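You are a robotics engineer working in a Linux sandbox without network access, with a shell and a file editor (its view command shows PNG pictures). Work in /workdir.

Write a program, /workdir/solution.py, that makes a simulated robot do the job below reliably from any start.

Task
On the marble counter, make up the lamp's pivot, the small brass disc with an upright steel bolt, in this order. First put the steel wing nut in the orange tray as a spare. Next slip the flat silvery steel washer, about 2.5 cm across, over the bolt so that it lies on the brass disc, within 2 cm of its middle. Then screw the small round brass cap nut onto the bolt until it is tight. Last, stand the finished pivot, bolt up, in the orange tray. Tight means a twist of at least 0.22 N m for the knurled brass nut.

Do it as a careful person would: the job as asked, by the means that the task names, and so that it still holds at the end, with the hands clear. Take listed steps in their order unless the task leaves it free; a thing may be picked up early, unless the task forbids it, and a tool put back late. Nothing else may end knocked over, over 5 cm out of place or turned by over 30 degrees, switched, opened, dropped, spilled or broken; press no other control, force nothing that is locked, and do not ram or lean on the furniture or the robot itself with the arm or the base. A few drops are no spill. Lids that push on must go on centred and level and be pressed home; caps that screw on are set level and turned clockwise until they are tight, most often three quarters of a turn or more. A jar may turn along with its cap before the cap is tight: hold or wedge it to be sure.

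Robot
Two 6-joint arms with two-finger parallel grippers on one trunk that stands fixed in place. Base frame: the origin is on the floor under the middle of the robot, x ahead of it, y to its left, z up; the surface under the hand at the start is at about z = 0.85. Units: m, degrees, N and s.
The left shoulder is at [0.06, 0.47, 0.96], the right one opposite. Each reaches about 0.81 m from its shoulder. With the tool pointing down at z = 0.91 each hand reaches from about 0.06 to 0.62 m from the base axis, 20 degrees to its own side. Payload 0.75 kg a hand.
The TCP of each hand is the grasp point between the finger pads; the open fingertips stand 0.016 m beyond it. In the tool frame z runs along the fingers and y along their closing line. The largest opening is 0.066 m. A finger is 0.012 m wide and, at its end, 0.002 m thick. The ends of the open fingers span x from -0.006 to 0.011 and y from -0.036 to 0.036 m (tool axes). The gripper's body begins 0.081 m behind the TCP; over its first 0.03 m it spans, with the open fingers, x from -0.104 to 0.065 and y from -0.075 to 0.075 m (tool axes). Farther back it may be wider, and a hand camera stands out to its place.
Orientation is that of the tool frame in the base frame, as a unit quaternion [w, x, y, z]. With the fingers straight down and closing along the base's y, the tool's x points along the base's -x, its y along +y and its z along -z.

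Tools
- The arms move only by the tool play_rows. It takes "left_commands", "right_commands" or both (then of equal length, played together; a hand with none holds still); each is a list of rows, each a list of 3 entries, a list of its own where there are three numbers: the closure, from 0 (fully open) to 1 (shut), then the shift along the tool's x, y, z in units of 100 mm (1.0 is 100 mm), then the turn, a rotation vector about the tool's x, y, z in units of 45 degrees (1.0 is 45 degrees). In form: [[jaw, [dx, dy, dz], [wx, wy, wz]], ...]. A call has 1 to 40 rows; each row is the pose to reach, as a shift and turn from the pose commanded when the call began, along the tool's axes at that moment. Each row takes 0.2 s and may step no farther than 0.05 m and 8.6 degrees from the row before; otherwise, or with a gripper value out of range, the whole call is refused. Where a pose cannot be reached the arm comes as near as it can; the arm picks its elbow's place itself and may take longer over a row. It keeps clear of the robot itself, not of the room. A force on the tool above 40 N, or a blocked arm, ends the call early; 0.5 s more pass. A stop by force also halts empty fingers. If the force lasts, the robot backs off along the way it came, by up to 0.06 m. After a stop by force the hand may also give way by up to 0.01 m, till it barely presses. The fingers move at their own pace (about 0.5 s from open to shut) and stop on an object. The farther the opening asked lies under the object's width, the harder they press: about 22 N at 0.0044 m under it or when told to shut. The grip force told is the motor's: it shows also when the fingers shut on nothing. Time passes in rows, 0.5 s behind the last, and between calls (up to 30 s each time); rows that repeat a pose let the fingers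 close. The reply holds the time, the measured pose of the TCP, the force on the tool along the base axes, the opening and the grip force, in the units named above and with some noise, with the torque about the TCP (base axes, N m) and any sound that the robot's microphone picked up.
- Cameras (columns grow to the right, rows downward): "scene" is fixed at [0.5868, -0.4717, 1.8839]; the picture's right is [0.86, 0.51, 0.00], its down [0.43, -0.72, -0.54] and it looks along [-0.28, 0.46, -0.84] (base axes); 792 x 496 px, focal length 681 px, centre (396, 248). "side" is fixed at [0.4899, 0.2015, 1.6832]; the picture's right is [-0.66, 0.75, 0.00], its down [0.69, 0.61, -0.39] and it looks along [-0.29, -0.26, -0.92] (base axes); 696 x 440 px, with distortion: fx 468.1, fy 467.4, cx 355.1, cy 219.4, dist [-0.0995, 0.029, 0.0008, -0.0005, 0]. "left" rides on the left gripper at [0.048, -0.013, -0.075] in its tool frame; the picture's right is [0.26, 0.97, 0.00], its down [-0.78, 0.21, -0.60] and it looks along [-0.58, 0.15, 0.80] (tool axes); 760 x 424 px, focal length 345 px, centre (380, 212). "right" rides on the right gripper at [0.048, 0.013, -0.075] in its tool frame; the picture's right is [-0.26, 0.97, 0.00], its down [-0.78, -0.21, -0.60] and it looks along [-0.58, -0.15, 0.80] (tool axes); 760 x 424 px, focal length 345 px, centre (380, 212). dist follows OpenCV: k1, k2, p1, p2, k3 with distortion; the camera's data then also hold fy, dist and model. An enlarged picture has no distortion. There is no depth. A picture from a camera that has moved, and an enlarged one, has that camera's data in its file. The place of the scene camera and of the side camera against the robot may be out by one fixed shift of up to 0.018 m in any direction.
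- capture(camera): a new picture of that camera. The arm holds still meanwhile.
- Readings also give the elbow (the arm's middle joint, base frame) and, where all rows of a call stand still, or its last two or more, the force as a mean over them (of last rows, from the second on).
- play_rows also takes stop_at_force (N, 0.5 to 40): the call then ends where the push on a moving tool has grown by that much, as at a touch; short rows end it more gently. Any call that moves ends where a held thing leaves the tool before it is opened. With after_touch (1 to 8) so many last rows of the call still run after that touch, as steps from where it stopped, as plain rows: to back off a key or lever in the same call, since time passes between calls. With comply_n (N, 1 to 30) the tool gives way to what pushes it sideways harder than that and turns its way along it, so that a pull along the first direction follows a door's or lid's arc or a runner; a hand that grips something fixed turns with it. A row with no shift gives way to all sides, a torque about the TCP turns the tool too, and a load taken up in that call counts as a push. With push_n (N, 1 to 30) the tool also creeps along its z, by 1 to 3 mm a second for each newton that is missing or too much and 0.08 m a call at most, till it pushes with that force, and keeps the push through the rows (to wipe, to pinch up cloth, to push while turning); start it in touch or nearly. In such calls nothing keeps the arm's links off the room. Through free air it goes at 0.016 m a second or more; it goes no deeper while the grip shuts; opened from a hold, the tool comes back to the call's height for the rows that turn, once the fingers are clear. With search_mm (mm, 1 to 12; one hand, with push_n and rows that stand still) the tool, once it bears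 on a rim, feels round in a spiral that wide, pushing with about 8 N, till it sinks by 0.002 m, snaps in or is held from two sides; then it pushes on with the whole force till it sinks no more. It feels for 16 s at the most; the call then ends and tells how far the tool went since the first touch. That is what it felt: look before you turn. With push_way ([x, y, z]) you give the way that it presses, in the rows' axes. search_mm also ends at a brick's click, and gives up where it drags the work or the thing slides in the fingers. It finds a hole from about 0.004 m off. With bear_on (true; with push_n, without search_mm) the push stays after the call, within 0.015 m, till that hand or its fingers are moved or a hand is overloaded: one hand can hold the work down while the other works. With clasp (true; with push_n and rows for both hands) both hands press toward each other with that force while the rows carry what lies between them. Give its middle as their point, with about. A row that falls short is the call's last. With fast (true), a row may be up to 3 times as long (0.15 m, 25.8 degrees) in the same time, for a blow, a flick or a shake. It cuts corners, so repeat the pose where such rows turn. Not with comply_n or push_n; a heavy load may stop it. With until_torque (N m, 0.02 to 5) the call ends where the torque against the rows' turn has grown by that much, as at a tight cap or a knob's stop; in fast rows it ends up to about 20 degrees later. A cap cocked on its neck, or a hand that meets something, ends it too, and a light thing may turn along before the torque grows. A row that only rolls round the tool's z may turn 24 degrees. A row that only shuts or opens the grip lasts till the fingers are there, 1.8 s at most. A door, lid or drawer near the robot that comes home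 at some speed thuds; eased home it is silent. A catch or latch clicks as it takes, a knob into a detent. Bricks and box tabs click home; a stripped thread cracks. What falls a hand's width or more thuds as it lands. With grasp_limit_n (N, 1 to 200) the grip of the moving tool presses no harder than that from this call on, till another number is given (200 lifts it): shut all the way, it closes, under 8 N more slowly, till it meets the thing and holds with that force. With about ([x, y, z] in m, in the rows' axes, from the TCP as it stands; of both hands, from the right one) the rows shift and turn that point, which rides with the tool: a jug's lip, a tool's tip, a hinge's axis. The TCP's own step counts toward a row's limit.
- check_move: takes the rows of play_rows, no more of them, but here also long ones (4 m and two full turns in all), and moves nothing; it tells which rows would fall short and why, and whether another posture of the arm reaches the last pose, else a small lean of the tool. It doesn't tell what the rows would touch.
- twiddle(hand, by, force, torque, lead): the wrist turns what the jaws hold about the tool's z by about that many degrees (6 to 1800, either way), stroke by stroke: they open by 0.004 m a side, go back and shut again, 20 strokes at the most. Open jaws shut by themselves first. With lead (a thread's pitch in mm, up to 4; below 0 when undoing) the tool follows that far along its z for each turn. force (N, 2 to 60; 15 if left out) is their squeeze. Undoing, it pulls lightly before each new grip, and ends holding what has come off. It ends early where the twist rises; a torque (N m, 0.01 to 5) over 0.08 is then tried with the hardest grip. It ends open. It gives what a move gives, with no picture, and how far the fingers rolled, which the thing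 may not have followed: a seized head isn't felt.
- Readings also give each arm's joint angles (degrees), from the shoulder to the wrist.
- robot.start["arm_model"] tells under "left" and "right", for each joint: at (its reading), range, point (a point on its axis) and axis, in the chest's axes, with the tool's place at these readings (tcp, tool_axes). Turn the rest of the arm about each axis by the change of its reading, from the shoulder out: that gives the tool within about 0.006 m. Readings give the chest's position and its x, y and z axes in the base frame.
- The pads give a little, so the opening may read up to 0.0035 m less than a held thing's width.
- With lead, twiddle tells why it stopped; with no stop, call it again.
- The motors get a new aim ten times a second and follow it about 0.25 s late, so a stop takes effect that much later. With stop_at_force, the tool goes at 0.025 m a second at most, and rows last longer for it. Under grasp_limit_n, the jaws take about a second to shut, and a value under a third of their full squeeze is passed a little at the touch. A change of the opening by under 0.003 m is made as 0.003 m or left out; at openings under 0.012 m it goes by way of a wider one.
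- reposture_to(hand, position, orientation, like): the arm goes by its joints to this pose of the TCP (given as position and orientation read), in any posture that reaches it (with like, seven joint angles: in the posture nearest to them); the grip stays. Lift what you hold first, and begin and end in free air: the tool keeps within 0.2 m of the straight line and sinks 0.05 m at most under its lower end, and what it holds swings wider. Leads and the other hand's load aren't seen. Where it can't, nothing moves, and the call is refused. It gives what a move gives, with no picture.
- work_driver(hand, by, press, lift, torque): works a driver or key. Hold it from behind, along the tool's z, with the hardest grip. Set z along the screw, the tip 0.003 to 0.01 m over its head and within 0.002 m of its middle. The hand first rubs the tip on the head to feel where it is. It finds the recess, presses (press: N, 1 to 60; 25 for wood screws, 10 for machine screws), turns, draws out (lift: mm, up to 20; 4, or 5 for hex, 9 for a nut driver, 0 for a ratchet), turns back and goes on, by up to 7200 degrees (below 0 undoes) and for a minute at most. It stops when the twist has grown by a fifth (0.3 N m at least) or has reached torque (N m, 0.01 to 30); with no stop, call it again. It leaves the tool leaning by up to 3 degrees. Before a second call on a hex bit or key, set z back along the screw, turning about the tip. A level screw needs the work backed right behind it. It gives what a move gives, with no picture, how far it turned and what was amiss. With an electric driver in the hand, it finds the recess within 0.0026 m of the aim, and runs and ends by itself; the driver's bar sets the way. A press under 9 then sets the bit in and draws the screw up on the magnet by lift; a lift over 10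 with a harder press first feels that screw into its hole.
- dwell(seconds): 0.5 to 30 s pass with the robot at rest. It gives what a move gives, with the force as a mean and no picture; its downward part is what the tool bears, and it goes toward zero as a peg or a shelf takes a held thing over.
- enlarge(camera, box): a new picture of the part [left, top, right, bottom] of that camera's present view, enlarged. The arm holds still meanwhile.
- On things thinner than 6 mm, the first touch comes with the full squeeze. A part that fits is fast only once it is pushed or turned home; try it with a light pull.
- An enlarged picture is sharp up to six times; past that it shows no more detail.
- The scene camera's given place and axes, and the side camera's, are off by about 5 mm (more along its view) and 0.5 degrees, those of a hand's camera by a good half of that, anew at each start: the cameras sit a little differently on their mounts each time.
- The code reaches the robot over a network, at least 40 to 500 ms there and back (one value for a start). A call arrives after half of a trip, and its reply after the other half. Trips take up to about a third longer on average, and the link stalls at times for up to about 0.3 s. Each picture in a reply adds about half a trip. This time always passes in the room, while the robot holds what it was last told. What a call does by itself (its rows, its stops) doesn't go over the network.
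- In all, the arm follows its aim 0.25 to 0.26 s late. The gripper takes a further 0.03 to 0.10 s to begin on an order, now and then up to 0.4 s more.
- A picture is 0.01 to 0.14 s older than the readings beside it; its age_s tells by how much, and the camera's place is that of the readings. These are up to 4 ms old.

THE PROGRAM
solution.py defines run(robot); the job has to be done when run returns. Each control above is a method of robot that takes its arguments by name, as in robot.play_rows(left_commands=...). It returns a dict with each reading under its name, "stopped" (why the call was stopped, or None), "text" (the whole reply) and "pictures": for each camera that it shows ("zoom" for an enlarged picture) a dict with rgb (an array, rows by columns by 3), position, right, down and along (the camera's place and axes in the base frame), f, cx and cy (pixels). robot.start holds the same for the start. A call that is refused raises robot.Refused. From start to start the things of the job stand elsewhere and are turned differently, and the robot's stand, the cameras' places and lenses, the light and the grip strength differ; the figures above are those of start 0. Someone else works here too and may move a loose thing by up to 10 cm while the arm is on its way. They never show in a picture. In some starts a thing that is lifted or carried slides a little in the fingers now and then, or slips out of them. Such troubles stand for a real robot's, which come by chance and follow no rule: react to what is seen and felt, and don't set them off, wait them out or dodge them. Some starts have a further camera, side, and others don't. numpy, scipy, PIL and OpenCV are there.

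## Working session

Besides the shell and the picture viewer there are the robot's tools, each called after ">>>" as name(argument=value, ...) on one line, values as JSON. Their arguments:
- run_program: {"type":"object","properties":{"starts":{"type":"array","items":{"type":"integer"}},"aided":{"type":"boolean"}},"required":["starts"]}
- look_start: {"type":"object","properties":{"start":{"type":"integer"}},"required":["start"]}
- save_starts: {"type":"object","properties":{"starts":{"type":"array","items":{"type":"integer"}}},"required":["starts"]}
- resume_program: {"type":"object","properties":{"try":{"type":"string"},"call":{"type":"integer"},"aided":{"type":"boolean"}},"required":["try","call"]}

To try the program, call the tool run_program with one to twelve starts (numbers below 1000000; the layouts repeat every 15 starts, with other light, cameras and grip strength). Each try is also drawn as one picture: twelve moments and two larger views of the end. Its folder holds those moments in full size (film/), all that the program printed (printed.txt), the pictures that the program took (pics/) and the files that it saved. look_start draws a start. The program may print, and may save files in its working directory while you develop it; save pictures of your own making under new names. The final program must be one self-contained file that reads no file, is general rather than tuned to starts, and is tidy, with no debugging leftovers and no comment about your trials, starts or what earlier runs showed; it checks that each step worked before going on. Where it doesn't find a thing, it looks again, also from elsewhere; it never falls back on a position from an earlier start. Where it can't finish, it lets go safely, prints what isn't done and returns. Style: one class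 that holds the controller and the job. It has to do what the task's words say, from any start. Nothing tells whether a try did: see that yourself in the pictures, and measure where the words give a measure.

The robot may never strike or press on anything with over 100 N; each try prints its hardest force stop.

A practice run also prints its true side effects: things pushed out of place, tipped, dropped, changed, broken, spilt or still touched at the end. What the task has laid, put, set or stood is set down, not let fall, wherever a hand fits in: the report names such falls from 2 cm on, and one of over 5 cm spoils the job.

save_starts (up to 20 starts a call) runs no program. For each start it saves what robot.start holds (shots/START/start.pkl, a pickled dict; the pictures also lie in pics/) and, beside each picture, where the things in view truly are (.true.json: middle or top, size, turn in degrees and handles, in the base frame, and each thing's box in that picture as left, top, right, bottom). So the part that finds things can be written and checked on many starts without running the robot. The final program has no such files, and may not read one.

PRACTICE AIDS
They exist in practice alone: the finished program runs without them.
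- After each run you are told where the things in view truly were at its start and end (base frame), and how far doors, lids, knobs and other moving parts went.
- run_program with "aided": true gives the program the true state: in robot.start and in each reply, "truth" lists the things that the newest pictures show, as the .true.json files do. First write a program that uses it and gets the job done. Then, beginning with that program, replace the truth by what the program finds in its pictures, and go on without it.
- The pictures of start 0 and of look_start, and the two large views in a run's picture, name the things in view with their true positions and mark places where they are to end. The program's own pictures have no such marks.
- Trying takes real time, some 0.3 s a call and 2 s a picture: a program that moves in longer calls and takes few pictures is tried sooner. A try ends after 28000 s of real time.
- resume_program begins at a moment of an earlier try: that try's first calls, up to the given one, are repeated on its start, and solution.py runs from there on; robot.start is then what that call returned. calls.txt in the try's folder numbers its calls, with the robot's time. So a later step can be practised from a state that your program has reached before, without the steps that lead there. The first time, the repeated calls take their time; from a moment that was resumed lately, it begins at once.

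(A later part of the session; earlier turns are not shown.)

```bash
cd /workdir && cat src/20_things.py src/25_chain.py
```

```text
# ---------------------------------------------------------------- the things
# A shape is a list of convex solids, each given by points around the middle of the thing's foot.

def rings(*sections):
    """Points on circles around z, each given by radius and height in mm."""
    angles = np.linspace(0, 2 * np.pi, 60, endpoint=False)
    return np.vstack([np.c_[r * np.cos(angles), r * np.sin(angles), np.full(60, z)] for r, z in sections]) * MM


def rounded(length, width, radius, height):
    corner = rings((radius, height)) @ turn([0, 0, 3])
    return corner + np.sign(corner) * [length / 2 - radius, width / 2 - radius, 0] * MM


def wing(side):
    profile = [(7.2, 3.0), (5.3, 9.5), (14.0, 18.8), (16.8, 19.5), (18.5, 18.0), (18.8, 15.5), (16.3, 11.5)]
    return np.array([(side * x, y, z) for x, z in profile for y in (-1.2, 1.2)]) * MM


SHAPES = {
    "tray": [np.vstack([rounded(125.2, 85.2, 12, 20.2), rounded(120, 80, 10, 2)])],
    "pivot": [rings((33.4, 0.3), (33.5, 3.1))],
    "cap nut": [rings((14.35, 0), (14.35, 8.6), (11.4, 15.3), (6, 18.2), (1, 19))],
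    "washer": [rings((11.85, 2.1)), rings((6.4, 2.1))],
    "wing nut": [rings((5.95, 8.5)), rings((3.55, 8.5)), wing(-1), wing(1)],
    "bolt end": [rings((3.0, 59.8))],
}
# Height and radii (mm) of the circles by which the round things are spotted.
CIRCLES = {"pivot": (2.1, [33.5]), "cap nut": (8.5, [14.3]), "washer": (2.1, [11.9, 6.4]),
           "wing nut": (8.5, [5.95, 3.55])}
RADIUS = {"tray": 50 * MM, "pivot": 33.5 * MM, "cap nut": 14 * MM, "washer": 12 * MM, "wing nut": 19 * MM}
GOOD_FIT = {"tray": 0.55, "pivot": 0.55, "cap nut": 0.52, "washer": 0.58, "wing nut": 0.45}


def contour(view, solids, frame, count=60):
    """Points along the solids' outlines in the thing's own frame, and their normals in the picture."""
    points, normals = [], []
    for solid in solids:
        pixels = project(view, carry(frame, solid))
        loop = cv2.convexHull(pixels.astype(np.float32), returnPoints=False).ravel()
        loop = np.r_[loop, loop[0]]
        sides = np.diff(pixels[loop], axis=0)
        lengths = np.linalg.norm(sides, axis=1) + 1e-9
        run = np.r_[0, np.cumsum(lengths)]
        stops = (np.arange(count) + 0.5) / count * run[-1]
        points.append(np.array([np.interp(stops, run, axis) for axis in solid[loop].T]).T)
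        normals.append((sides[:, ::-1] * [1, -1] / lengths[:, None])[np.searchsorted(run, stops) - 1])
    return np.vstack(points), np.vstack(normals)


def pixel_size(view, point):
    return max((point - view["T"][:3, 3]) @ view["T"][:3, 2], 0.01) / view["K"][0, 0]


def unhidden(view):
    """Where the picture shows no dark finger or arm."""
    if "unhidden" not in view:
        light = blur(view["rgb"].max(2), 1.0)
        dark = cv2.morphologyEx((light < 0.33 * np.percentile(light, 95)).astype(np.uint8),
                                cv2.MORPH_OPEN, np.ones((3, 3), np.uint8))
        _, labels = cv2.connectedComponents(dark)
        at_border = np.r_[labels[0], labels[-1], labels[:, 0], labels[:, -1]]
        free = ~np.isin(labels, at_border[at_border > 0])
        view["unhidden"] = cv2.erode(free.astype(np.float32), np.ones((7, 7)), borderValue=0)
    return view["unhidden"]


def edges(image, sigma):
    """The colour structure tensor (xx, xy, yy), scaled so that a clear edge gives about one."""
    smooth = np.log(blur(image, sigma) + 30)
    dx, dy = (cv2.Sobel(smooth, cv2.CV_32F, *order, scale=sigma / 8) for order in ((1, 0), (0, 1)))
    tensor = np.dstack([np.einsum("ijk,ijk->ij", a, b) for a, b in ((dx, dx), (dx, dy), (dy, dy))])
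    energy = tensor[..., 0] + tensor[..., 2]
    return tensor / (energy + 0.012 * np.sqrt(energy) + 0.008 ** 2)[..., None]


def edge_scores(view, solids, frame, trials, slack):
    """For each trial pose near a frame, how well edges follow the outline; and the part in view."""
    points, normals = contour(view, solids, frame)
    seen = sample(unhidden(view), project(view, carry(frame, points))[None])[0] > 0.5
    if seen.mean() < 0.15:
        return np.zeros(len(trials)), 0.0
    sigma = float(np.clip(round(2 * slack / pixel_size(view, frame[:3, 3])) / 2, 0.8, 5))
    if ("edges", sigma) not in view:
        view["edges", sigma] = edges(view["rgb"], sigma) * unhidden(view)[..., None]
    moved = points[seen] @ trials[:, :3, :3].transpose(0, 2, 1) + trials[:, None, :3, 3]
    x, y = normals[seen].T
    across = np.c_[x * x - y * y, 4 * x * y, y * y - x * x]
    return np.einsum("tpk,pk->t", sample(view["edges", sigma], project(view, moved)), across) / len(seen), seen.mean()


def fit(views, solids, frame, spread, plane=np.eye(3)):
    """The pose within spread (x, y, z, turns about them) of a frame that best fits the views' edges.

    Also gives the fit's quality, from 0 to 1, and how much of the outline was in view."""
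    spread = np.r_[spread, np.zeros(6 - len(spread))]
    free = np.flatnonzero(spread)
    count = {1: 20, 2: 12, 3: 6}.get(len(free), 2)
    lattice = np.array(list(itertools.product(np.linspace(-1, 1, 2 * count + 1), repeat=len(free))))
    while True:
        steps = np.zeros((len(lattice), 6))
        steps[:, free] = lattice * spread[free]
        trials = np.tile(np.eye(4), (len(steps), 1, 1))
        trials[:, :3, :3] = turn(steps[:, 3:] @ plane.T) @ frame[:3, :3]
        trials[:, :3, 3] = frame[:3, 3] + steps[:, :3] @ plane.T
        pitch = spread[:3].max() / count
        results = [edge_scores(view, solids, frame, trials, max(0.5 * pitch, 0.12 * MM)) for view in views]
        scores, seen = (sum(each) for each in zip(*results))
        if not seen:
            return frame, 0.0, 0.0
        frame = trials[scores.argmax()]
        if pitch < 0.07 * MM:
            return frame, scores.max() / seen, seen
        spread = spread * min(0.55, 2.0 / count)


def tints(view):
    """Each pixel's brightness, green and blue, the latter against red, all relative to the marble's."""
    if "tints" not in view:
        rgb = blur(view["rgb"], 1.0) + 1
        values = np.dstack([rgb[..., 0], rgb[..., 1] / rgb[..., 0], rgb[..., 2] / rgb[..., 0]])
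        some = values[::4, ::4].reshape(-1, 3)
        marble = some[(some[:, 0] > 0.5 * np.percentile(some[:, 0], 95)) & (some[:, 1] > 0.78) & (some[:, 2] > 0.6)]
        view["tints"] = values / (np.median(marble, axis=0) if len(marble) > 200 else np.float32([200, 0.93, 0.84]))
    return view["tints"]


def looks_like(name, views, frame):
    """Whether the colours in and around a fitted outline suit that thing."""
    inside, around = [], []
    for view in views:
        outline = project(view, carry(frame, contour(view, [np.vstack(SHAPES[name])], frame)[0]))
        for scales, found in (((0.6, 0.8), inside), ((1.3, 1.5), around)):
            pixels = outline.mean(0) + np.multiply.outer(scales, outline - outline.mean(0))
            shown = sample(unhidden(view), pixels) > 0.5
            if shown.any():
                found.append(sample(tints(view), pixels)[shown])
    if not inside or not around:
        return False
    green, blue = np.percentile(np.vstack(inside), 35, axis=0)[1:]
    if name == "tray":
        return green < 0.78
    on_counter = np.median(np.vstack(around)[:, 0]) > 0.5
    return on_counter and (green > 0.72 and blue < 0.78) == (name in ("pivot", "cap nut"))


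def footprint(view, height):
    """The map cells that a view covers well: their slices, first corner and size."""
    rows, columns = view["rgb"].shape[:2]
    places = on_plane(view, np.mgrid[0:columns:15j, 0:rows:15j].reshape(2, -1).T, height)
    cells = (places[(places - view["T"][:3, 3]) @ view["T"][:3, 2] > 0, :2] - MAP_CORNER) / MAP_STEP
    low = np.clip(cells.min(0, initial=1e9), 0, np.array(MAP_SIZE) - 8).astype(int)
    high = np.clip(cells.max(0, initial=0), low + 8, MAP_SIZE).astype(int)
    return np.s_[low[1]:high[1], low[0]:high[0]], MAP_CORNER + low * MAP_STEP, tuple((high - low).tolist())


def tray_guesses(views):
    orange, shown = np.zeros((2,) + MAP_SIZE[::-1], np.float32)
    for view in views:
        cells, corner, size = footprint(view, 18 * MM)
        light, green, _ = np.moveaxis(tints(view), 2, 0)
        orange[cells] += from_above(view, unhidden(view) * ((green < 0.76) & (light > 0.5)), corner, size, 18 * MM)
        shown[cells] += from_above(view, unhidden(view), corner, size, 18 * MM)
    mask = cv2.morphologyEx((orange > 0.5 * shown + 0.1).astype(np.uint8), cv2.MORPH_OPEN, np.ones((5, 5), np.uint8))
    guesses = []
    for blob in cv2.findContours(mask, cv2.RETR_EXTERNAL, cv2.CHAIN_APPROX_SIMPLE)[0]:
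        middle, sides, angle = cv2.minAreaRect(blob)
        if 0.05 < min(sides) * MAP_STEP < 0.11 and 0.09 < max(sides) * MAP_STEP < 0.16:
            guesses.append(pose(turn([0, 0, angle + 90 * (sides[0] < sides[1])]),
                                grid_places(np.array([middle]), MAP_CORNER)[0]))
    return guesses


def round_guesses(name, views, allowed, count=4):
    """The places where edges best follow that thing's circles."""
    height, radii = CIRCLES[name]
    field = np.zeros(MAP_SIZE[::-1] + (3,), np.float32)
    for view in views:
        cells, corner, size = footprint(view, height * MM)
        xx, xy, yy = np.moveaxis(edges(from_above(view, view["rgb"], corner, size, height * MM), 0.9), 2, 0)
        shown = from_above(view, unhidden(view), corner, size, height * MM)
        field[cells] += np.dstack([(xx - yy) * shown, 2 * xy * shown, shown])
    reach = int(max(radii) * MM / MAP_STEP) + 4
    y, x = np.mgrid[-reach:reach + 1, -reach:reach + 1]
    band = sum(np.exp(-(np.hypot(x, y) - radius * MM / MAP_STEP) ** 2) for radius in radii)
    angle = 2 * np.arctan2(y, x)
    along, askew, shown = (cv2.filter2D(field[..., k].copy(), -1, band * factor / band.sum())
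                           for k, factor in enumerate((np.cos(angle), np.sin(angle), 1)))
    score = (along + askew) / (shown + 0.5)
    peaks = np.argwhere((score == cv2.dilate(score, np.ones((25, 25)))) & (score > 0.08))
    places = grid_places(peaks[np.argsort(-score[tuple(peaks.T)]), ::-1], MAP_CORNER)
    return [pose(position=place) for place in places if allowed(place)][:count]


def refit(name, views, frame, slack):
    """A thing's pose near a frame, on the same level; the fit's quality; how much was in view."""
    swing = {"tray": 1000, "wing nut": 4000}.get(name, 0) * slack
    return fit(views, SHAPES[name], frame, [slack, slack, 0, 0, 0, swing])


def spot(name, views, allowed):
    """The pose of a thing that stands on the counter at an allowed place, or None."""
    best, best_quality = None, GOOD_FIT[name]
    for guess in tray_guesses(views) if name == "tray" else round_guesses(name, views, allowed):
        if name == "wing nut":
            guess = max((guess @ pose(turn([0, 0, yaw])) for yaw in range(0, 180, 5)), key=lambda frame: sum(
                edge_scores(view, SHAPES[name], frame, frame[None], 0.5 * MM)[0][0] for view in views))
        frame, quality, seen = refit(name, views, guess, (12 if name == "tray" else 2.5) * MM)
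        quality *= min(1.0, seen / 0.6)
        if quality > best_quality and allowed(frame[:3, 3]) and looks_like(name, views, frame):
            best, best_quality = frame, quality
    return best


def true_scale(views, things):
    """By how much the map has to grow for the tray and the disc to have their real sizes."""
    def quality(scale):
        return sum(fit(views, [solid / scale for solid in SHAPES[name]], things[name], [0.8 * MM] * 2)[1]
                   for name in ("tray", "pivot") if things.get(name) is not None)

    scales = np.linspace(0.97, 1.03, 31)
    scores = np.array([quality(scale) for scale in scales])
    weights = np.exp((scores - scores.max()) / 0.02)
    return weights @ scales / weights.sum()


# ---------------------------------------------------------------- room and reach
# A bulk is a list of boxes in mm: the spans along x, y and z, and a radius added round the sides.

BULKS = {
    "tray": [(-62, 62, 36, 42, 0, 22, 0), (-62, 62, -42, -36, 0, 22, 0),
             (56, 62, -42, 42, 0, 22, 0), (-62, -56, -42, 42, 0, 22, 0)],
    "pivot": [(0, 0, 0, 0, 0, 5, 33.5), (0, 0, 0, 0, 0, 60, 6)],
    "cap nut": [(0, 0, 0, 0, 0, 19, 14)],
    "washer": [(0, 0, 0, 0, 0, 3, 12)],
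    "wing nut": [(0, 0, 0, 0, 0, 9, 7), (-17, 17, 0, 0, 3, 19, 2)],
}


def hand_bulk(hand, opening):
    """The rail, body, wrist, the two cameras with their stalks, and the fingers, in the tool frame."""
    camera = -13 if hand == "left" else 13
    boxes = [(-20, 20, -75, 75, -98, -74), (-38, 30, -18, 18, -135, -80), (-30, 30, -30, 30, -220, -135),
             (-104, -63, -22, 22, -112, -90), (-112, -38, -22, 22, -137, -105),
             (20, 65, camera - 9, camera + 9, -89, -66)]
    for z in range(16, -74, -10):
        thick, wide = min(4 + 0.44 * (16 - z), 26), min(7 + 0.33 * (16 - z), 28)
        boxes += [(2 - wide, 2 + wide, y, y + thick, z - 10, z) for y in (opening / 2 / MM, -opening / 2 / MM - thick)]
    return [box + (0,) for box in boxes]


@functools.lru_cache(maxsize=None)
def hand_points(hand, opening):
    return MM * np.vstack([list(itertools.product(*(np.linspace(low, high, int(high - low) // 14 + 2)
                                                    for low, high in np.reshape(box[:6], (3, 2)))))
                           for box in hand_bulk(hand, opening)])


def room(points, bulk, frame):
    """The least distance from points to a bulk that stands at a frame."""
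    boxes = np.array(bulk) * MM
    local = carry(np.linalg.inv(frame), points)[:, None]
    beyond = np.maximum(np.maximum(boxes[:, 0:6:2] - local, local - boxes[:, 1:6:2]), 0)
    return np.hypot(np.maximum(np.hypot(beyond[..., 0], beyond[..., 1]) - boxes[:, 6], 0), beyond[..., 2]).min()


def unit(vector):
    return vector / (np.linalg.norm(vector) + 1e-12)


def arccos(cosine):
    return np.degrees(np.arccos(np.clip(cosine, -1, 1)))


def heading(vector):
    return np.degrees(np.arctan2(vector[1], vector[0]))


def arm_of(start, hand):
    """The shoulder's place and the lengths of the upper arm, the forearm and the hand."""
    model = start["arm_model"][hand]
    joints = np.array([model["point"][1], model["point"][3], model["point"][5], model["tcp"]])
    return joints[0] + start["chest position"], np.linalg.norm(np.diff(joints, axis=0), axis=1)


def posture(arm, tool):
    """How an arm stands for a read tool pose: its angles, and its joints as point, axis and stiffness."""
    shoulder, (upper, lower, hand) = arm
    wrist = tool[:3, 3] - hand * tool[:3, 2]
    span = np.linalg.norm(wrist - shoulder)
    across = unit(np.cross(UP, wrist - shoulder))
    rise = arccos((upper ** 2 + span ** 2 - lower ** 2) / (2 * upper * span))
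    elbow = shoulder + upper * turn(-rise * across) @ unit(wrist - shoulder)
    forearm = unit(wrist - elbow)
    hinge = unit(np.cross(forearm, tool[:3, 2]))
    return {"lift": 90 - arccos((elbow - shoulder)[2] / upper),
            "bend": arccos((span ** 2 - upper ** 2 - lower ** 2) / (2 * upper * lower)),
            "swivel": arccos(hinge @ across),
            "flex": arccos(forearm @ tool[:3, 2]),
            "roll": heading([hinge @ tool[:3, 1], hinge @ tool[:3, 0]]),
            "joints": [(shoulder, across, 265), (elbow, across, 227), (wrist, forearm, 10.4), (wrist, hinge, 37)]}


def swung(arm, tool, angle):
    """A read tool pose turned upward about the shoulder."""
    shoulder, across, _ = posture(arm, tool)["joints"][0]
    swing = turn(-angle * across)
    return pose(swing, shoulder - swing @ shoulder) @ tool


def sag(arm, tool):
    """By about how many degrees the shoulder trails its aim while it lifts the arm."""
    return 3.2 * np.linalg.norm((tool[:3, 3] - arm[0])[:2])


# ---------------------------------------------------------------- grips

# The pads' point of contact (x, and depth behind the tips), its height on the thing, the opening
# around and on the thing, all in mm; and the steepest lean of the hand in degrees.
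Grip = collections.namedtuple("Grip", "x depth height opening width lean")
GRIPS = {"wing nut": Grip(2.8, 3.0, 5.0, 25, 12, 40), "washer": Grip(2.8, 1.2, 1.2, 38, 22.6, 20),
         "cap nut": Grip(0.8, 4.0, 5.5, 44, 26.6, 30), "pivot": Grip(2.0, 10.0, 54.0, 44, 26.6, 40)}


def grip_on(name, lean=0):
    """A thing's pose in the tool frame when a hand that leans so far grips it."""
    grip, axes = GRIPS[name], pointing(0, lean)
    pad = np.array([grip.x + 2 * np.sign(lean), 0, 16 - grip.depth])
    height = grip.height + 3 * np.sin(np.radians(abs(lean)))
    return np.linalg.inv(pose(axes, (height * UP - axes @ pad) * MM))
```

```bash
cd /workdir && cat src/30_arm.py src/40_look.py
```

```text
# ---------------------------------------------------------------- the job

STATIONS = [("right", 0.29, -0.16, 0), ("left", 0.29, 0.03, -15), ("left", 0.29, 0.12, -5),
            ("left", 0.29, 0.22, 0), ("right", 0.29, -0.04, 15)]    # hand, x, y and yaw for an overview
REST = {"left": (0.25, 0.38, 0.16), "right": (0.25, -0.38, 0.16)}
MEETING = np.array([0.37, 0.15, 0.055])     # where both hands can work on the pivot at once
TRAY_FLOOR, TRAY_RIM = 3 * MM, 22 * MM
DISC_TOP, BOLT_TOP, THREAD_END = 5 * MM, 60 * MM, 49 * MM
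PITCH = 1.5 * MM
TIGHT = 0.22                                # N m
WRIST_STOP = 160.0                          # degrees of roll to either side


class PivotJob:
    """Controls both arms and does the job. A step that goes wrong raises RuntimeError and is tried again."""

    def __init__(self, robot):
        self.robot = robot
        self.state = robot.start
        self.first_pictures = robot.start["pictures"]
        self.arms = {hand: arm_of(robot.start, hand) for hand in HANDS}
        self.aim = {hand: self.read(hand) for hand in HANDS}
        self.opening = dict.fromkeys(HANDS, OPENING)
        self.error = {hand: upright(z=-0.85) for hand in HANDS}
        self.read_mount, self.mount = {}, {}
        self.marble = self.area = None
        self.things = {}                    # each loose thing's pose; None while it is lost from sight
        self.held = dict.fromkeys(HANDS)    # the name of what each hand carries
        self.hold = None                    # the carried thing's pose in the tool frame

    # ------------------------------------------------------------ the arms

    def call(self, tool, **arguments):
        reply = getattr(self.robot, tool)(**arguments)
        if "left_position" in reply:
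            self.state = reply
        return reply

    def read(self, hand):
        w, x, y, z = self.state[hand + "_orientation"]
        return pose(Rotation.from_quat([x, y, z, w]).as_matrix(), self.state[hand + "_position"])

    def corrected(self, hand, read):
        error = self.error[hand]
        return pose(error[:3, :3] @ read[:3, :3], read[:3, 3] + error[:3, 3])

    def as_read(self, hand, frame):
        error = self.error[hand]
        return pose(error[:3, :3].T @ frame[:3, :3], frame[:3, 3] - error[:3, 3])

    def where(self, hand):
        return self.corrected(hand, self.read(hand))

    def width(self, hand):
        return self.state[hand + "_width"]

    def angles(self, hand, tool):
        return posture(self.arms[hand], self.as_read(hand, tool))

    def miss(self, hand, goal):
        """The shift of the fingertips and the turn that are still lacking."""
        now = self.where(hand)
        return carry(goal, TIP) - carry(now, TIP), turn_of(goal[:3, :3] @ now[:3, :3].T)

    def play(self, hand, aims):
        """Send read poses as rows; tell whether they ran to their end."""
        for first in range(0, len(aims), 40):
            batch = aims[first:first + 40]
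            steps = [np.linalg.inv(self.aim[hand]) @ aim for aim in batch]
            rows = [[1 - self.opening[hand] / OPENING, (step[:3, 3] * 10).tolist(),
                     (turn_of(step[:3, :3]) / 45).tolist()] for step in steps]
            reply = self.call("play_rows", **{hand + "_commands": rows})
            self.aim[hand] = batch[-1]
            if reply["stopped"] or "out of reach" in reply["text"]:
                self.aim[hand] = self.read(hand)
                return False
        return True

    def taut(self, hand, goal):
        """The aim with the shoulder's friction taken up toward a read pose; and whether the shoulder lifts."""
        arm, aim = self.arms[hand], self.aim[hand]
        now, aimed, wanted = (posture(arm, tool)["lift"] for tool in (self.read(hand), aim, goal))
        if wanted > now + 0.25:
            return swung(arm, aim, max(0.0, now + sag(arm, aim) - aimed)), True
        return swung(arm, aim, min(0.0, now - aimed) if wanted < now - 0.25 else 0.0), False

    def glide(self, hand, goal, stride=0.03):
        """Go straight to about a pose; the soft joints leave the tool some millimetres off."""
        arm, goal = self.arms[hand], self.as_read(hand, goal)
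        for pace in (stride, stride / 3):
            start, lifting = self.taut(hand, goal)
            aims = path(start, swung(arm, goal, sag(arm, goal) * lifting), pace)
            if self.play(hand, [start] + aims + aims[-1:]):
                return
        raise RuntimeError(f"the {hand} hand was stopped on its way")

    def nudge(self, hand, shift, spin=(0, 0, 0)):
        """Move the fingertips on from where they are, so that the joints' lag is kept."""
        lever = self.aim[hand][:3, :3] @ TIP
        step = np.r_[shift + lever - turn(spin) @ lever, spin]
        start, _ = self.taut(hand, nudged(self.read(hand), step))
        aims = path(start, nudged(start, step), 0.01)
        if not self.play(hand, aims + aims[-1:]):
            raise RuntimeError(f"the {hand} hand was stopped")

    def settle(self, hand, goal, across=0.7 * MM, height=2 * MM, tries=8):
        """Work the tool onto a pose in free air, against the joints' friction."""
        for _ in range(tries):
            shift, spin = self.miss(hand, goal)
            if np.linalg.norm(shift[:2]) < across and abs(shift[2]) < height and np.linalg.norm(spin) < 1.0:
                return
            self.nudge(hand, shift - np.clip(0.3 * shift, -2 * MM, 2 * MM), spin - np.clip(0.5 * spin, -0.4, 0.4))

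    def press(self, hand, force):
        """Bear down harder by so many newtons, without dragging sideways."""
        tool, step = self.read(hand), np.zeros(6)
        for point, axis, stiffness in posture(self.arms[hand], tool)["joints"]:
            motion = np.cross(axis, tool[:3, 3] - point)
            step -= np.r_[motion, np.degrees(axis)] * motion[2] * force / stiffness
        self.play(hand, path(self.aim[hand], nudged(self.aim[hand], step), 0.005))

    def lower(self, hand, goal):
        """Ease the tool down to a pose, or until it touches something; return the height that is left."""
        stalled = 0.0
        for _ in range(60):
            shift, spin = self.miss(hand, goal)
            if shift[2] > -0.7 * MM:
                break
            drop = min(3 * MM, 0.3 * MM - shift[2])
            self.nudge(hand, np.r_[0.6 * shift[:2], -drop], 0.3 * spin)
            sunk = self.miss(hand, goal)[0][2] - shift[2]
            stalled = stalled + drop if sunk < 0.25 * drop else 0.0
            if stalled > (5 if self.state[hand + "_wrist_force"][2] > 9 else 11) * MM:
                self.press(hand, -4)
                break
        return -self.miss(hand, goal)[0][2]

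    def roll(self, hand, angle, pitch=0.0, pace=20.0):
        """Turn the tool round its own z, clockwise if above zero, following a thread's pitch."""
        parts = np.linspace(0, angle, int(abs(angle) / pace) + 2)[1:]
        if not self.play(hand, [self.aim[hand] @ upright(z=pitch * part / 360, yaw=part) for part in parts]):
            raise RuntimeError(f"the {hand} wrist was stopped")

    def set_opening(self, hand, opening):
        self.opening[hand] = opening
        self.play(hand, [self.aim[hand]] * 2)

    # ------------------------------------------------------------ looking

    def hand_view(self, hand, picture):
        read = camera_pose(picture) @ np.linalg.inv(self.read_mount[hand])
        return dict(view_of(picture, self.corrected(hand, read) @ self.mount[hand]), hand=hand, read=read)

    def learn_error(self, view):
        """Take the gap between a located view and its readings as that hand's present error."""
        hand, read = view["hand"], view["read"]
        true = view["T"] @ np.linalg.inv(self.mount[hand])
        self.error[hand] = pose(true[:3, :3] @ read[:3, :3].T, true[:3, 3] - read[:3, 3])

    def capture(self, hand):
        self.call("dwell", seconds=0.5)
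        return self.call("capture", camera=hand)["pictures"][hand]

    def enlarge(self, hand, middle, zoom):
        rows, columns = self.first_pictures[hand]["rgb"].shape[:2]
        half = np.array([columns, rows]) / 2 / zoom
        middle = np.clip(middle, half, [columns, rows] - half)
        box = [int(round(value)) for value in np.r_[middle - half, middle + half]]
        return self.call("enlarge", camera=hand, box=box)["pictures"]["zoom"]

    def tiles(self, hand):
        """Two enlarged pictures that cover the middle of a hand's view."""
        wide = self.first_pictures[hand]
        return [self.enlarge(hand, [wide["cx"], wide["cy"] * row], 2.0) for row in (0.5, 1.3)]

    def look(self, hand):
        """A view from a hand, which also tells where that hand truly is."""
        picture = self.capture(hand)
        self.read_mount[hand] = np.linalg.inv(self.read(hand)) @ camera_pose(picture)
        view = self.hand_view(hand, picture)
        if locate_camera(view, self.marble):
            self.learn_error(view)
        return view

    def close_up(self, view, point, span):
        """An enlarged view of what lies within span around a point of a hand's present view."""
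        depth = (point - view["T"][:3, 3]) @ view["T"][:3, 2]
        zoom = view["rgb"].shape[0] * depth / (view["K"][0, 0] * span)
        if zoom < 1.3:
            return view
        return self.hand_view(view["hand"], self.enlarge(view["hand"], project(view, point), min(zoom, 6)))

    def find_mount(self, hand):
        """Measure how the camera sits against the fingertips; tell first how clearly they showed."""
        wide = self.first_pictures[hand]
        picture = self.enlarge(hand, [wide["cx"], wide["cy"] - 0.16 * wide["f"]], 2.0)
        read_mount = np.linalg.inv(self.read(hand)) @ camera_pose(picture)
        mount, clear = mount_by_fingers(view_of(picture, read_mount), self.width(hand))
        return clear, read_mount, mount

    def survey(self):
        """Photograph the counter from both hands, map the marble and spot the things."""
        shots, mounts = [], {hand: [] for hand in HANDS}
        for hand, x, y, yaw in STATIONS:
            self.glide(hand, pose(pointing(yaw, -8), (x, y, 0.18)))
            shots.append((hand, self.capture(hand), self.tiles(hand)))
            mounts[hand].append(self.find_mount(hand))
        for hand in HANDS:
            _, self.read_mount[hand], self.mount[hand] = max(mounts[hand], key=lambda each: each[0])
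        wides = tie_together([dict(self.hand_view(hand, wide), tiles=tiles) for hand, wide, tiles in shots])
        self.marble = mosaic(wides)
        views = []
        for wide in wides:
            self.learn_error(wide)
            views += [self.hand_view(wide["hand"], tile) for tile in wide["tiles"]]
        views = [view for view in views if locate_camera(view, self.marble)]
        self.things = {}
        for name in RADIUS:
            self.things[name] = spot(name, views, lambda place: self.vacant(place, name))
        found = [frame for frame in self.things.values() if frame is not None]
        if len(found) < 3:
            raise RuntimeError("the counter does not show clearly")
        scale = true_scale(views, self.things)
        middle = np.mean([frame[:3, 3] for frame in found], axis=0)
        for frame in [view["T"] for view in wides + views] + found:
            frame[:3, 3] = middle + scale * (frame[:3, 3] - middle)
        self.area = np.percentile([frame[:2, 3] for frame in found], [0, 100], axis=0).T
        self.marble = mosaic(wides + views)
        for wide in wides:
            self.learn_error(wide)

    def others(self, name):
        return [(other, frame) for other, frame in self.things.items() if other != name and frame is not None]

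    def vacant(self, place, name):
        """Whether no other known thing stands at that place."""
        return all(np.linalg.norm((place - frame[:3, 3])[:2]) > RADIUS[other] for other, frame in self.others(name))

    def find(self, *names):
        """Look from one place after another for those of the things that are lost from sight."""
        for (ahead, aside, height), (hand, x, y, yaw) in itertools.product([(0, 0, 0.18), (0.06, 10, 0.14)], STATIONS):
            lost = [name for name in names if self.things[name] is None]
            if not lost:
                return
            self.make_way(hand)
            self.travel(hand, pose(pointing(yaw + aside, -8), (x + ahead, y, height)))
            views = [self.look(hand)] + [self.hand_view(hand, tile) for tile in self.tiles(hand)]
            for name in lost:
                self.things[name] = spot(name, views, lambda place: self.vacant(place, name))
        for name in names:
            if self.things[name] is None:
                raise RuntimeError(f"the {name} is nowhere to be seen")

    def sight(self, view, name, slack=4 * MM):
        """Correct a thing's pose by a hand's present view, and make sure that it is still there."""
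        close = self.close_up(view, self.things[name][:3, 3], 2 * RADIUS[name] + 0.03)
        self.things[name], quality, _ = refit(name, [close], self.things[name], slack)
        if quality < GOOD_FIT[name] - 0.1:
            self.things[name] = spot(name, [view], lambda place: self.vacant(place, name))
            raise RuntimeError(f"the {name} is not where it was expected")

    def feel_hold(self, hand):
        """Make sure that the fingers have not shut on nothing."""
        name = self.held[hand]
        if name and self.width(hand) < 5 * MM:
            self.held[hand] = self.things[name] = None
            raise RuntimeError(f"the {name} has slipped from the fingers")

    def sight_hold(self, view):
        """Measure how the carried thing lies in the fingers."""
        hand = view["hand"]
        self.feel_hold(hand)
        name, tool = self.held[hand], self.where(hand)
        pinch = upright(z=GRIPS[name].height * MM)
        solids = [solid - pinch[:3, 3] for solid in SHAPES[name]]
        close = self.close_up(view, (tool @ self.hold)[:3, 3], 2 * RADIUS[name] + 0.03)
        tilt = 0 if name == "cap nut" else 15
        frame = tool @ self.hold @ pinch
        for spread in ([4 * MM, 0, 6 * MM, 0, tilt], [MM, 0.7 * MM, MM, 0, tilt / 5]):
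            frame, quality, _ = fit([close], solids, frame, spread, tool[:3, :3])
        if quality < GOOD_FIT[name] - 0.15:
            raise RuntimeError(f"the {name} does not sit well in the fingers")
        self.hold = np.linalg.inv(tool) @ frame @ np.linalg.inv(pinch)
```

```bash
cd /workdir && cat src/50_handle.py
```

```text
    # ------------------------------------------------------------ choosing a way

    def strain(self, hand, tool):
        """How near to its limits a pose takes an arm: zero when easy, infinite when out of reach."""
        angles = self.angles(hand, tool)
        margins = np.array([angles["lift"] - 12, angles["bend"] - 26, angles["flex"] - 15, 115 - angles["flex"],
                            80 - angles["swivel"], 170 - abs(angles["roll"])])
        if margins.min() < 0:
            return np.inf
        return (np.maximum(1 - margins / 20, 0) ** 2).sum() + (angles["roll"] / 150) ** 2

    def gaps(self, name, points):
        """The distances from some points to each of the things other than the named one."""
        return np.array([room(points, BULKS[other], frame) for other, frame in self.others(name)] + [1.0])

    def effort(self, hand, name, tool):
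        """The strain of a tool pose, plus a price for bringing the open hand near to other things."""
        strain = self.strain(hand, tool)
        if strain == np.inf:
            return strain
        gaps = self.gaps(name, carry(tool, hand_points(hand, GRIPS[name].opening * MM)))
        return strain + 3 * (np.maximum(1 - gaps / (15 * MM), 0) ** 3).sum() if gaps.min() > MM else np.inf

    def easiest(self, hand, name, frames, hold):
        """The least effort with which a hand holds a thing at one of the poses or their like; and that pose."""
        yaws = range(0, 360, 180 if name == "wing nut" else 15)
        options = [frame @ upright(yaw=yaw) for frame in frames for yaw in yaws]
        efforts = [self.effort(hand, name, option @ np.linalg.inv(hold)) for option in options]
        return min(efforts), options[np.argmin(efforts)]

    def plan(self, name, start, goals, to_screw=False):
        """The best hand and lean for taking a thing from a start to one of the goals, or None."""
        ways = [("left", 0)] if to_screw else list(itertools.product(HANDS, range(-30, 41, 10)))
        efforts = {(hand, lean): (lean / 25) ** 2 + sum(self.easiest(hand, name, frames, grip_on(name, lean))[0]
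                                                        for frames in ([start], goals))
                   for hand, lean in ways if abs(lean) <= GRIPS[name].lean}
        best = min(efforts, key=efforts.get)
        return best if efforts[best] < np.inf else None

    def free_spots(self, name, near):
        """Poses on the bare counter among the things, those nearest to a place first."""
        xs, ys = (np.arange(low, high + MM, 0.02) for low, high in self.area)
        places = [np.array([x, y, 0]) for x in xs for y in ys]
        places = [place for place in places
                  if self.vacant(place, name) and self.gaps(name, [place]).min() > RADIUS[name] + 0.015]
        places.sort(key=lambda place: np.linalg.norm(place - near))
        return [upright(*place, yaw) for place in places[:12] for yaw in ((0, 60, 120) if name == "wing nut" else (0,))]

    def eased(self, hand, tool):
        """A pose leaned outward about the fingertips as far as the arm needs to reach it."""
        tips = carry(tool, TIP)
        across = unit(np.cross(tips - self.arms[hand][0], UP))
        leaned = (tips_at(tips, turn(lean * across) @ tool[:3, :3]) for lean in range(0, 40, 2))
        return next((each for each in leaned if self.strain(hand, each) < np.inf), tool)

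    def headroom(self, hand, tool):
        """How much higher a hand has to pass: well over everything when empty, just clear of it when loaded."""
        name = self.held[hand]
        if not name:
            return max(0.0, 0.1 - carry(tool, TIP)[2])
        load = carry(self.hold, np.vstack(SHAPES[name]))
        points = carry(tool, np.vstack([hand_points(hand, GRIPS[name].width * MM), load]))
        rise = max(0.0, 0.016 - points[:, 2].min())
        while self.gaps(name, points + rise * UP).min() < 0.014:
            rise += 0.004
        return rise

    # ------------------------------------------------------------ handling

    def travel(self, hand, goal):
        """Rise and go across to a pose, or to a safe height over it."""
        start = self.where(hand)
        roll = self.angles(hand, goal)["roll"] - self.angles(hand, start)["roll"]
        route = [start] + path(start, goal, 0.0125, roll)
        leg, stride = (4, 0.015) if self.held[hand] else (12, 0.03)
        heights = maximum_filter1d([tool[2, 3] + self.headroom(hand, tool) for tool in route], 9)
        for k in [*range(0, len(route) - 1, leg), -1]:
            stop = self.eased(hand, shifted(route[k], (heights[k] - route[k][2, 3]) * UP))
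            if k or self.miss(hand, stop)[0][2] > 5 * MM:
                self.glide(hand, stop, stride if k else 0.012)
            lack = self.miss(hand, stop)[0][2]
            if lack > 6 * MM:
                self.nudge(hand, lack * UP)
            self.feel_hold(hand)

    def park(self, hand):
        rest = tips_at(REST[hand], pointing(0))
        if np.linalg.norm(self.miss(hand, rest)[0]) > 0.05:
            self.travel(hand, rest)

    def make_way(self, hand):
        self.park("left" if hand == "right" else "right")

    def reach_round(self, hand, name, hold, heights):
        """Lower the open fingers round a thing, with a look from each of the heights; return the height left."""
        grip = np.linalg.inv(hold)
        for height in heights:
            self.settle(hand, shifted(self.things[name] @ grip, height * UP), 1.5 * MM, 3 * MM)
            self.sight(self.look(hand), name)
        self.settle(hand, shifted(self.things[name] @ grip, 6 * MM * UP))
        return self.lower(hand, shifted(self.things[name] @ grip, -2.5 * MM * UP * (name == "washer")))

    def pick(self, hand, name, lean):
        self.make_way(hand)
        hold = grip_on(name, lean)
        self.things[name] = self.easiest(hand, name, [self.things[name]], hold)[1]
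        self.opening[hand] = GRIPS[name].opening * MM
        self.travel(hand, self.things[name] @ np.linalg.inv(hold))
        self.sight(self.look(hand), name)
        if self.reach_round(hand, name, hold, (0.035, 0.012)) > 5 * MM:
            raise RuntimeError(f"the fingers met something over the {name}")
        self.set_opening(hand, 0.0)
        if self.width(hand) < 8 * MM:
            raise RuntimeError(f"the fingers missed the {name}")
        self.held[hand], self.hold = name, hold

    def fetch(self, name, goals, to_screw=False):
        """Pick a thing up so that it can go to one of the goals, if need be by way of a free spot; return the hand."""
        start = self.things[name]
        way = self.plan(name, start, goals(start), to_screw)
        if way is None:
            stop = next((frame for frame in self.free_spots(name, MEETING if to_screw else MEETING * [1, 0, 0])
                         if self.plan(name, start, [frame]) and self.plan(name, frame, goals(frame), to_screw)), None)
            if stop is None:
                raise RuntimeError(f"the {name} is out of reach")
            self.put(self.fetch(name, lambda _: [stop]), [stop])
            return self.fetch(name, goals, to_screw)
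        self.pick(way[0], name, way[1])
        return way[0]

    def hover(self, hand, goals, base=None):
        """Carry the held thing to over the easiest of the goals, given in a base thing's frame; return that goal."""
        origin = self.things.get(base, np.eye(4))
        effort, goal = self.easiest(hand, self.held[hand], [origin @ goal for goal in goals], self.hold)
        if effort == np.inf:
            raise RuntimeError(f"the place for the {self.held[hand]} is out of reach")
        self.travel(hand, goal @ np.linalg.inv(self.hold))
        return np.linalg.inv(origin) @ goal

    def land(self, hand, goal, base=None):
        """Line the held thing up over the base's top and lower it to the goal; return the height left."""
        top = {"tray": TRAY_RIM, "pivot": BOLT_TOP, None: 0.0}[base] - goal[2, 3]
        for height, across in ((9 * MM, 1.2 * MM), (4 * MM, 0.4 * MM)):
            view = self.look(hand)
            self.sight_hold(view)
            if base:
                self.sight(view, base)
            tool = self.things.get(base, np.eye(4)) @ goal @ np.linalg.inv(self.hold)
            self.settle(hand, shifted(tool, (top + height) * UP), across)
        return self.lower(hand, tool)

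    def release(self, hand):
        """Open the fingers and lift them clear."""
        name, self.held[hand] = self.held[hand], None
        self.set_opening(hand, GRIPS[name].opening * MM if name else max(self.opening[hand], 44 * MM))
        self.travel(hand, self.where(hand))

    def put(self, hand, goals, base=None):
        """Set the held thing down at one of the goals, and see that it stands there."""
        name = self.held[hand]
        goal = self.hover(hand, goals, base)
        if self.land(hand, goal, base) > 4 * MM:
            raise RuntimeError(f"the {name} caught on something on its way down")
        self.feel_hold(hand)
        frame = self.where(hand) @ self.hold
        level = {"tray": TRAY_FLOOR, "pivot": DISC_TOP, None: 0.0}[base]
        self.things[name] = upright(*frame[:2, 3], level, heading(frame[:, 0]))
        self.release(hand)
        view = self.look(hand)
        for each in filter(None, (base, name)):
            self.sight(view, each)

    def clear_hands(self):
        """Set down whatever is carried, and lift both hands clear."""
        for hand in HANDS:
            name = self.held[hand]
            if name:
                self.put(hand, self.free_spots(name, self.things[name][:3, 3])[:6])
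            elif self.opening[hand] == 0 or self.headroom(hand, self.where(hand)) > 0.02:
                self.release(hand)
```

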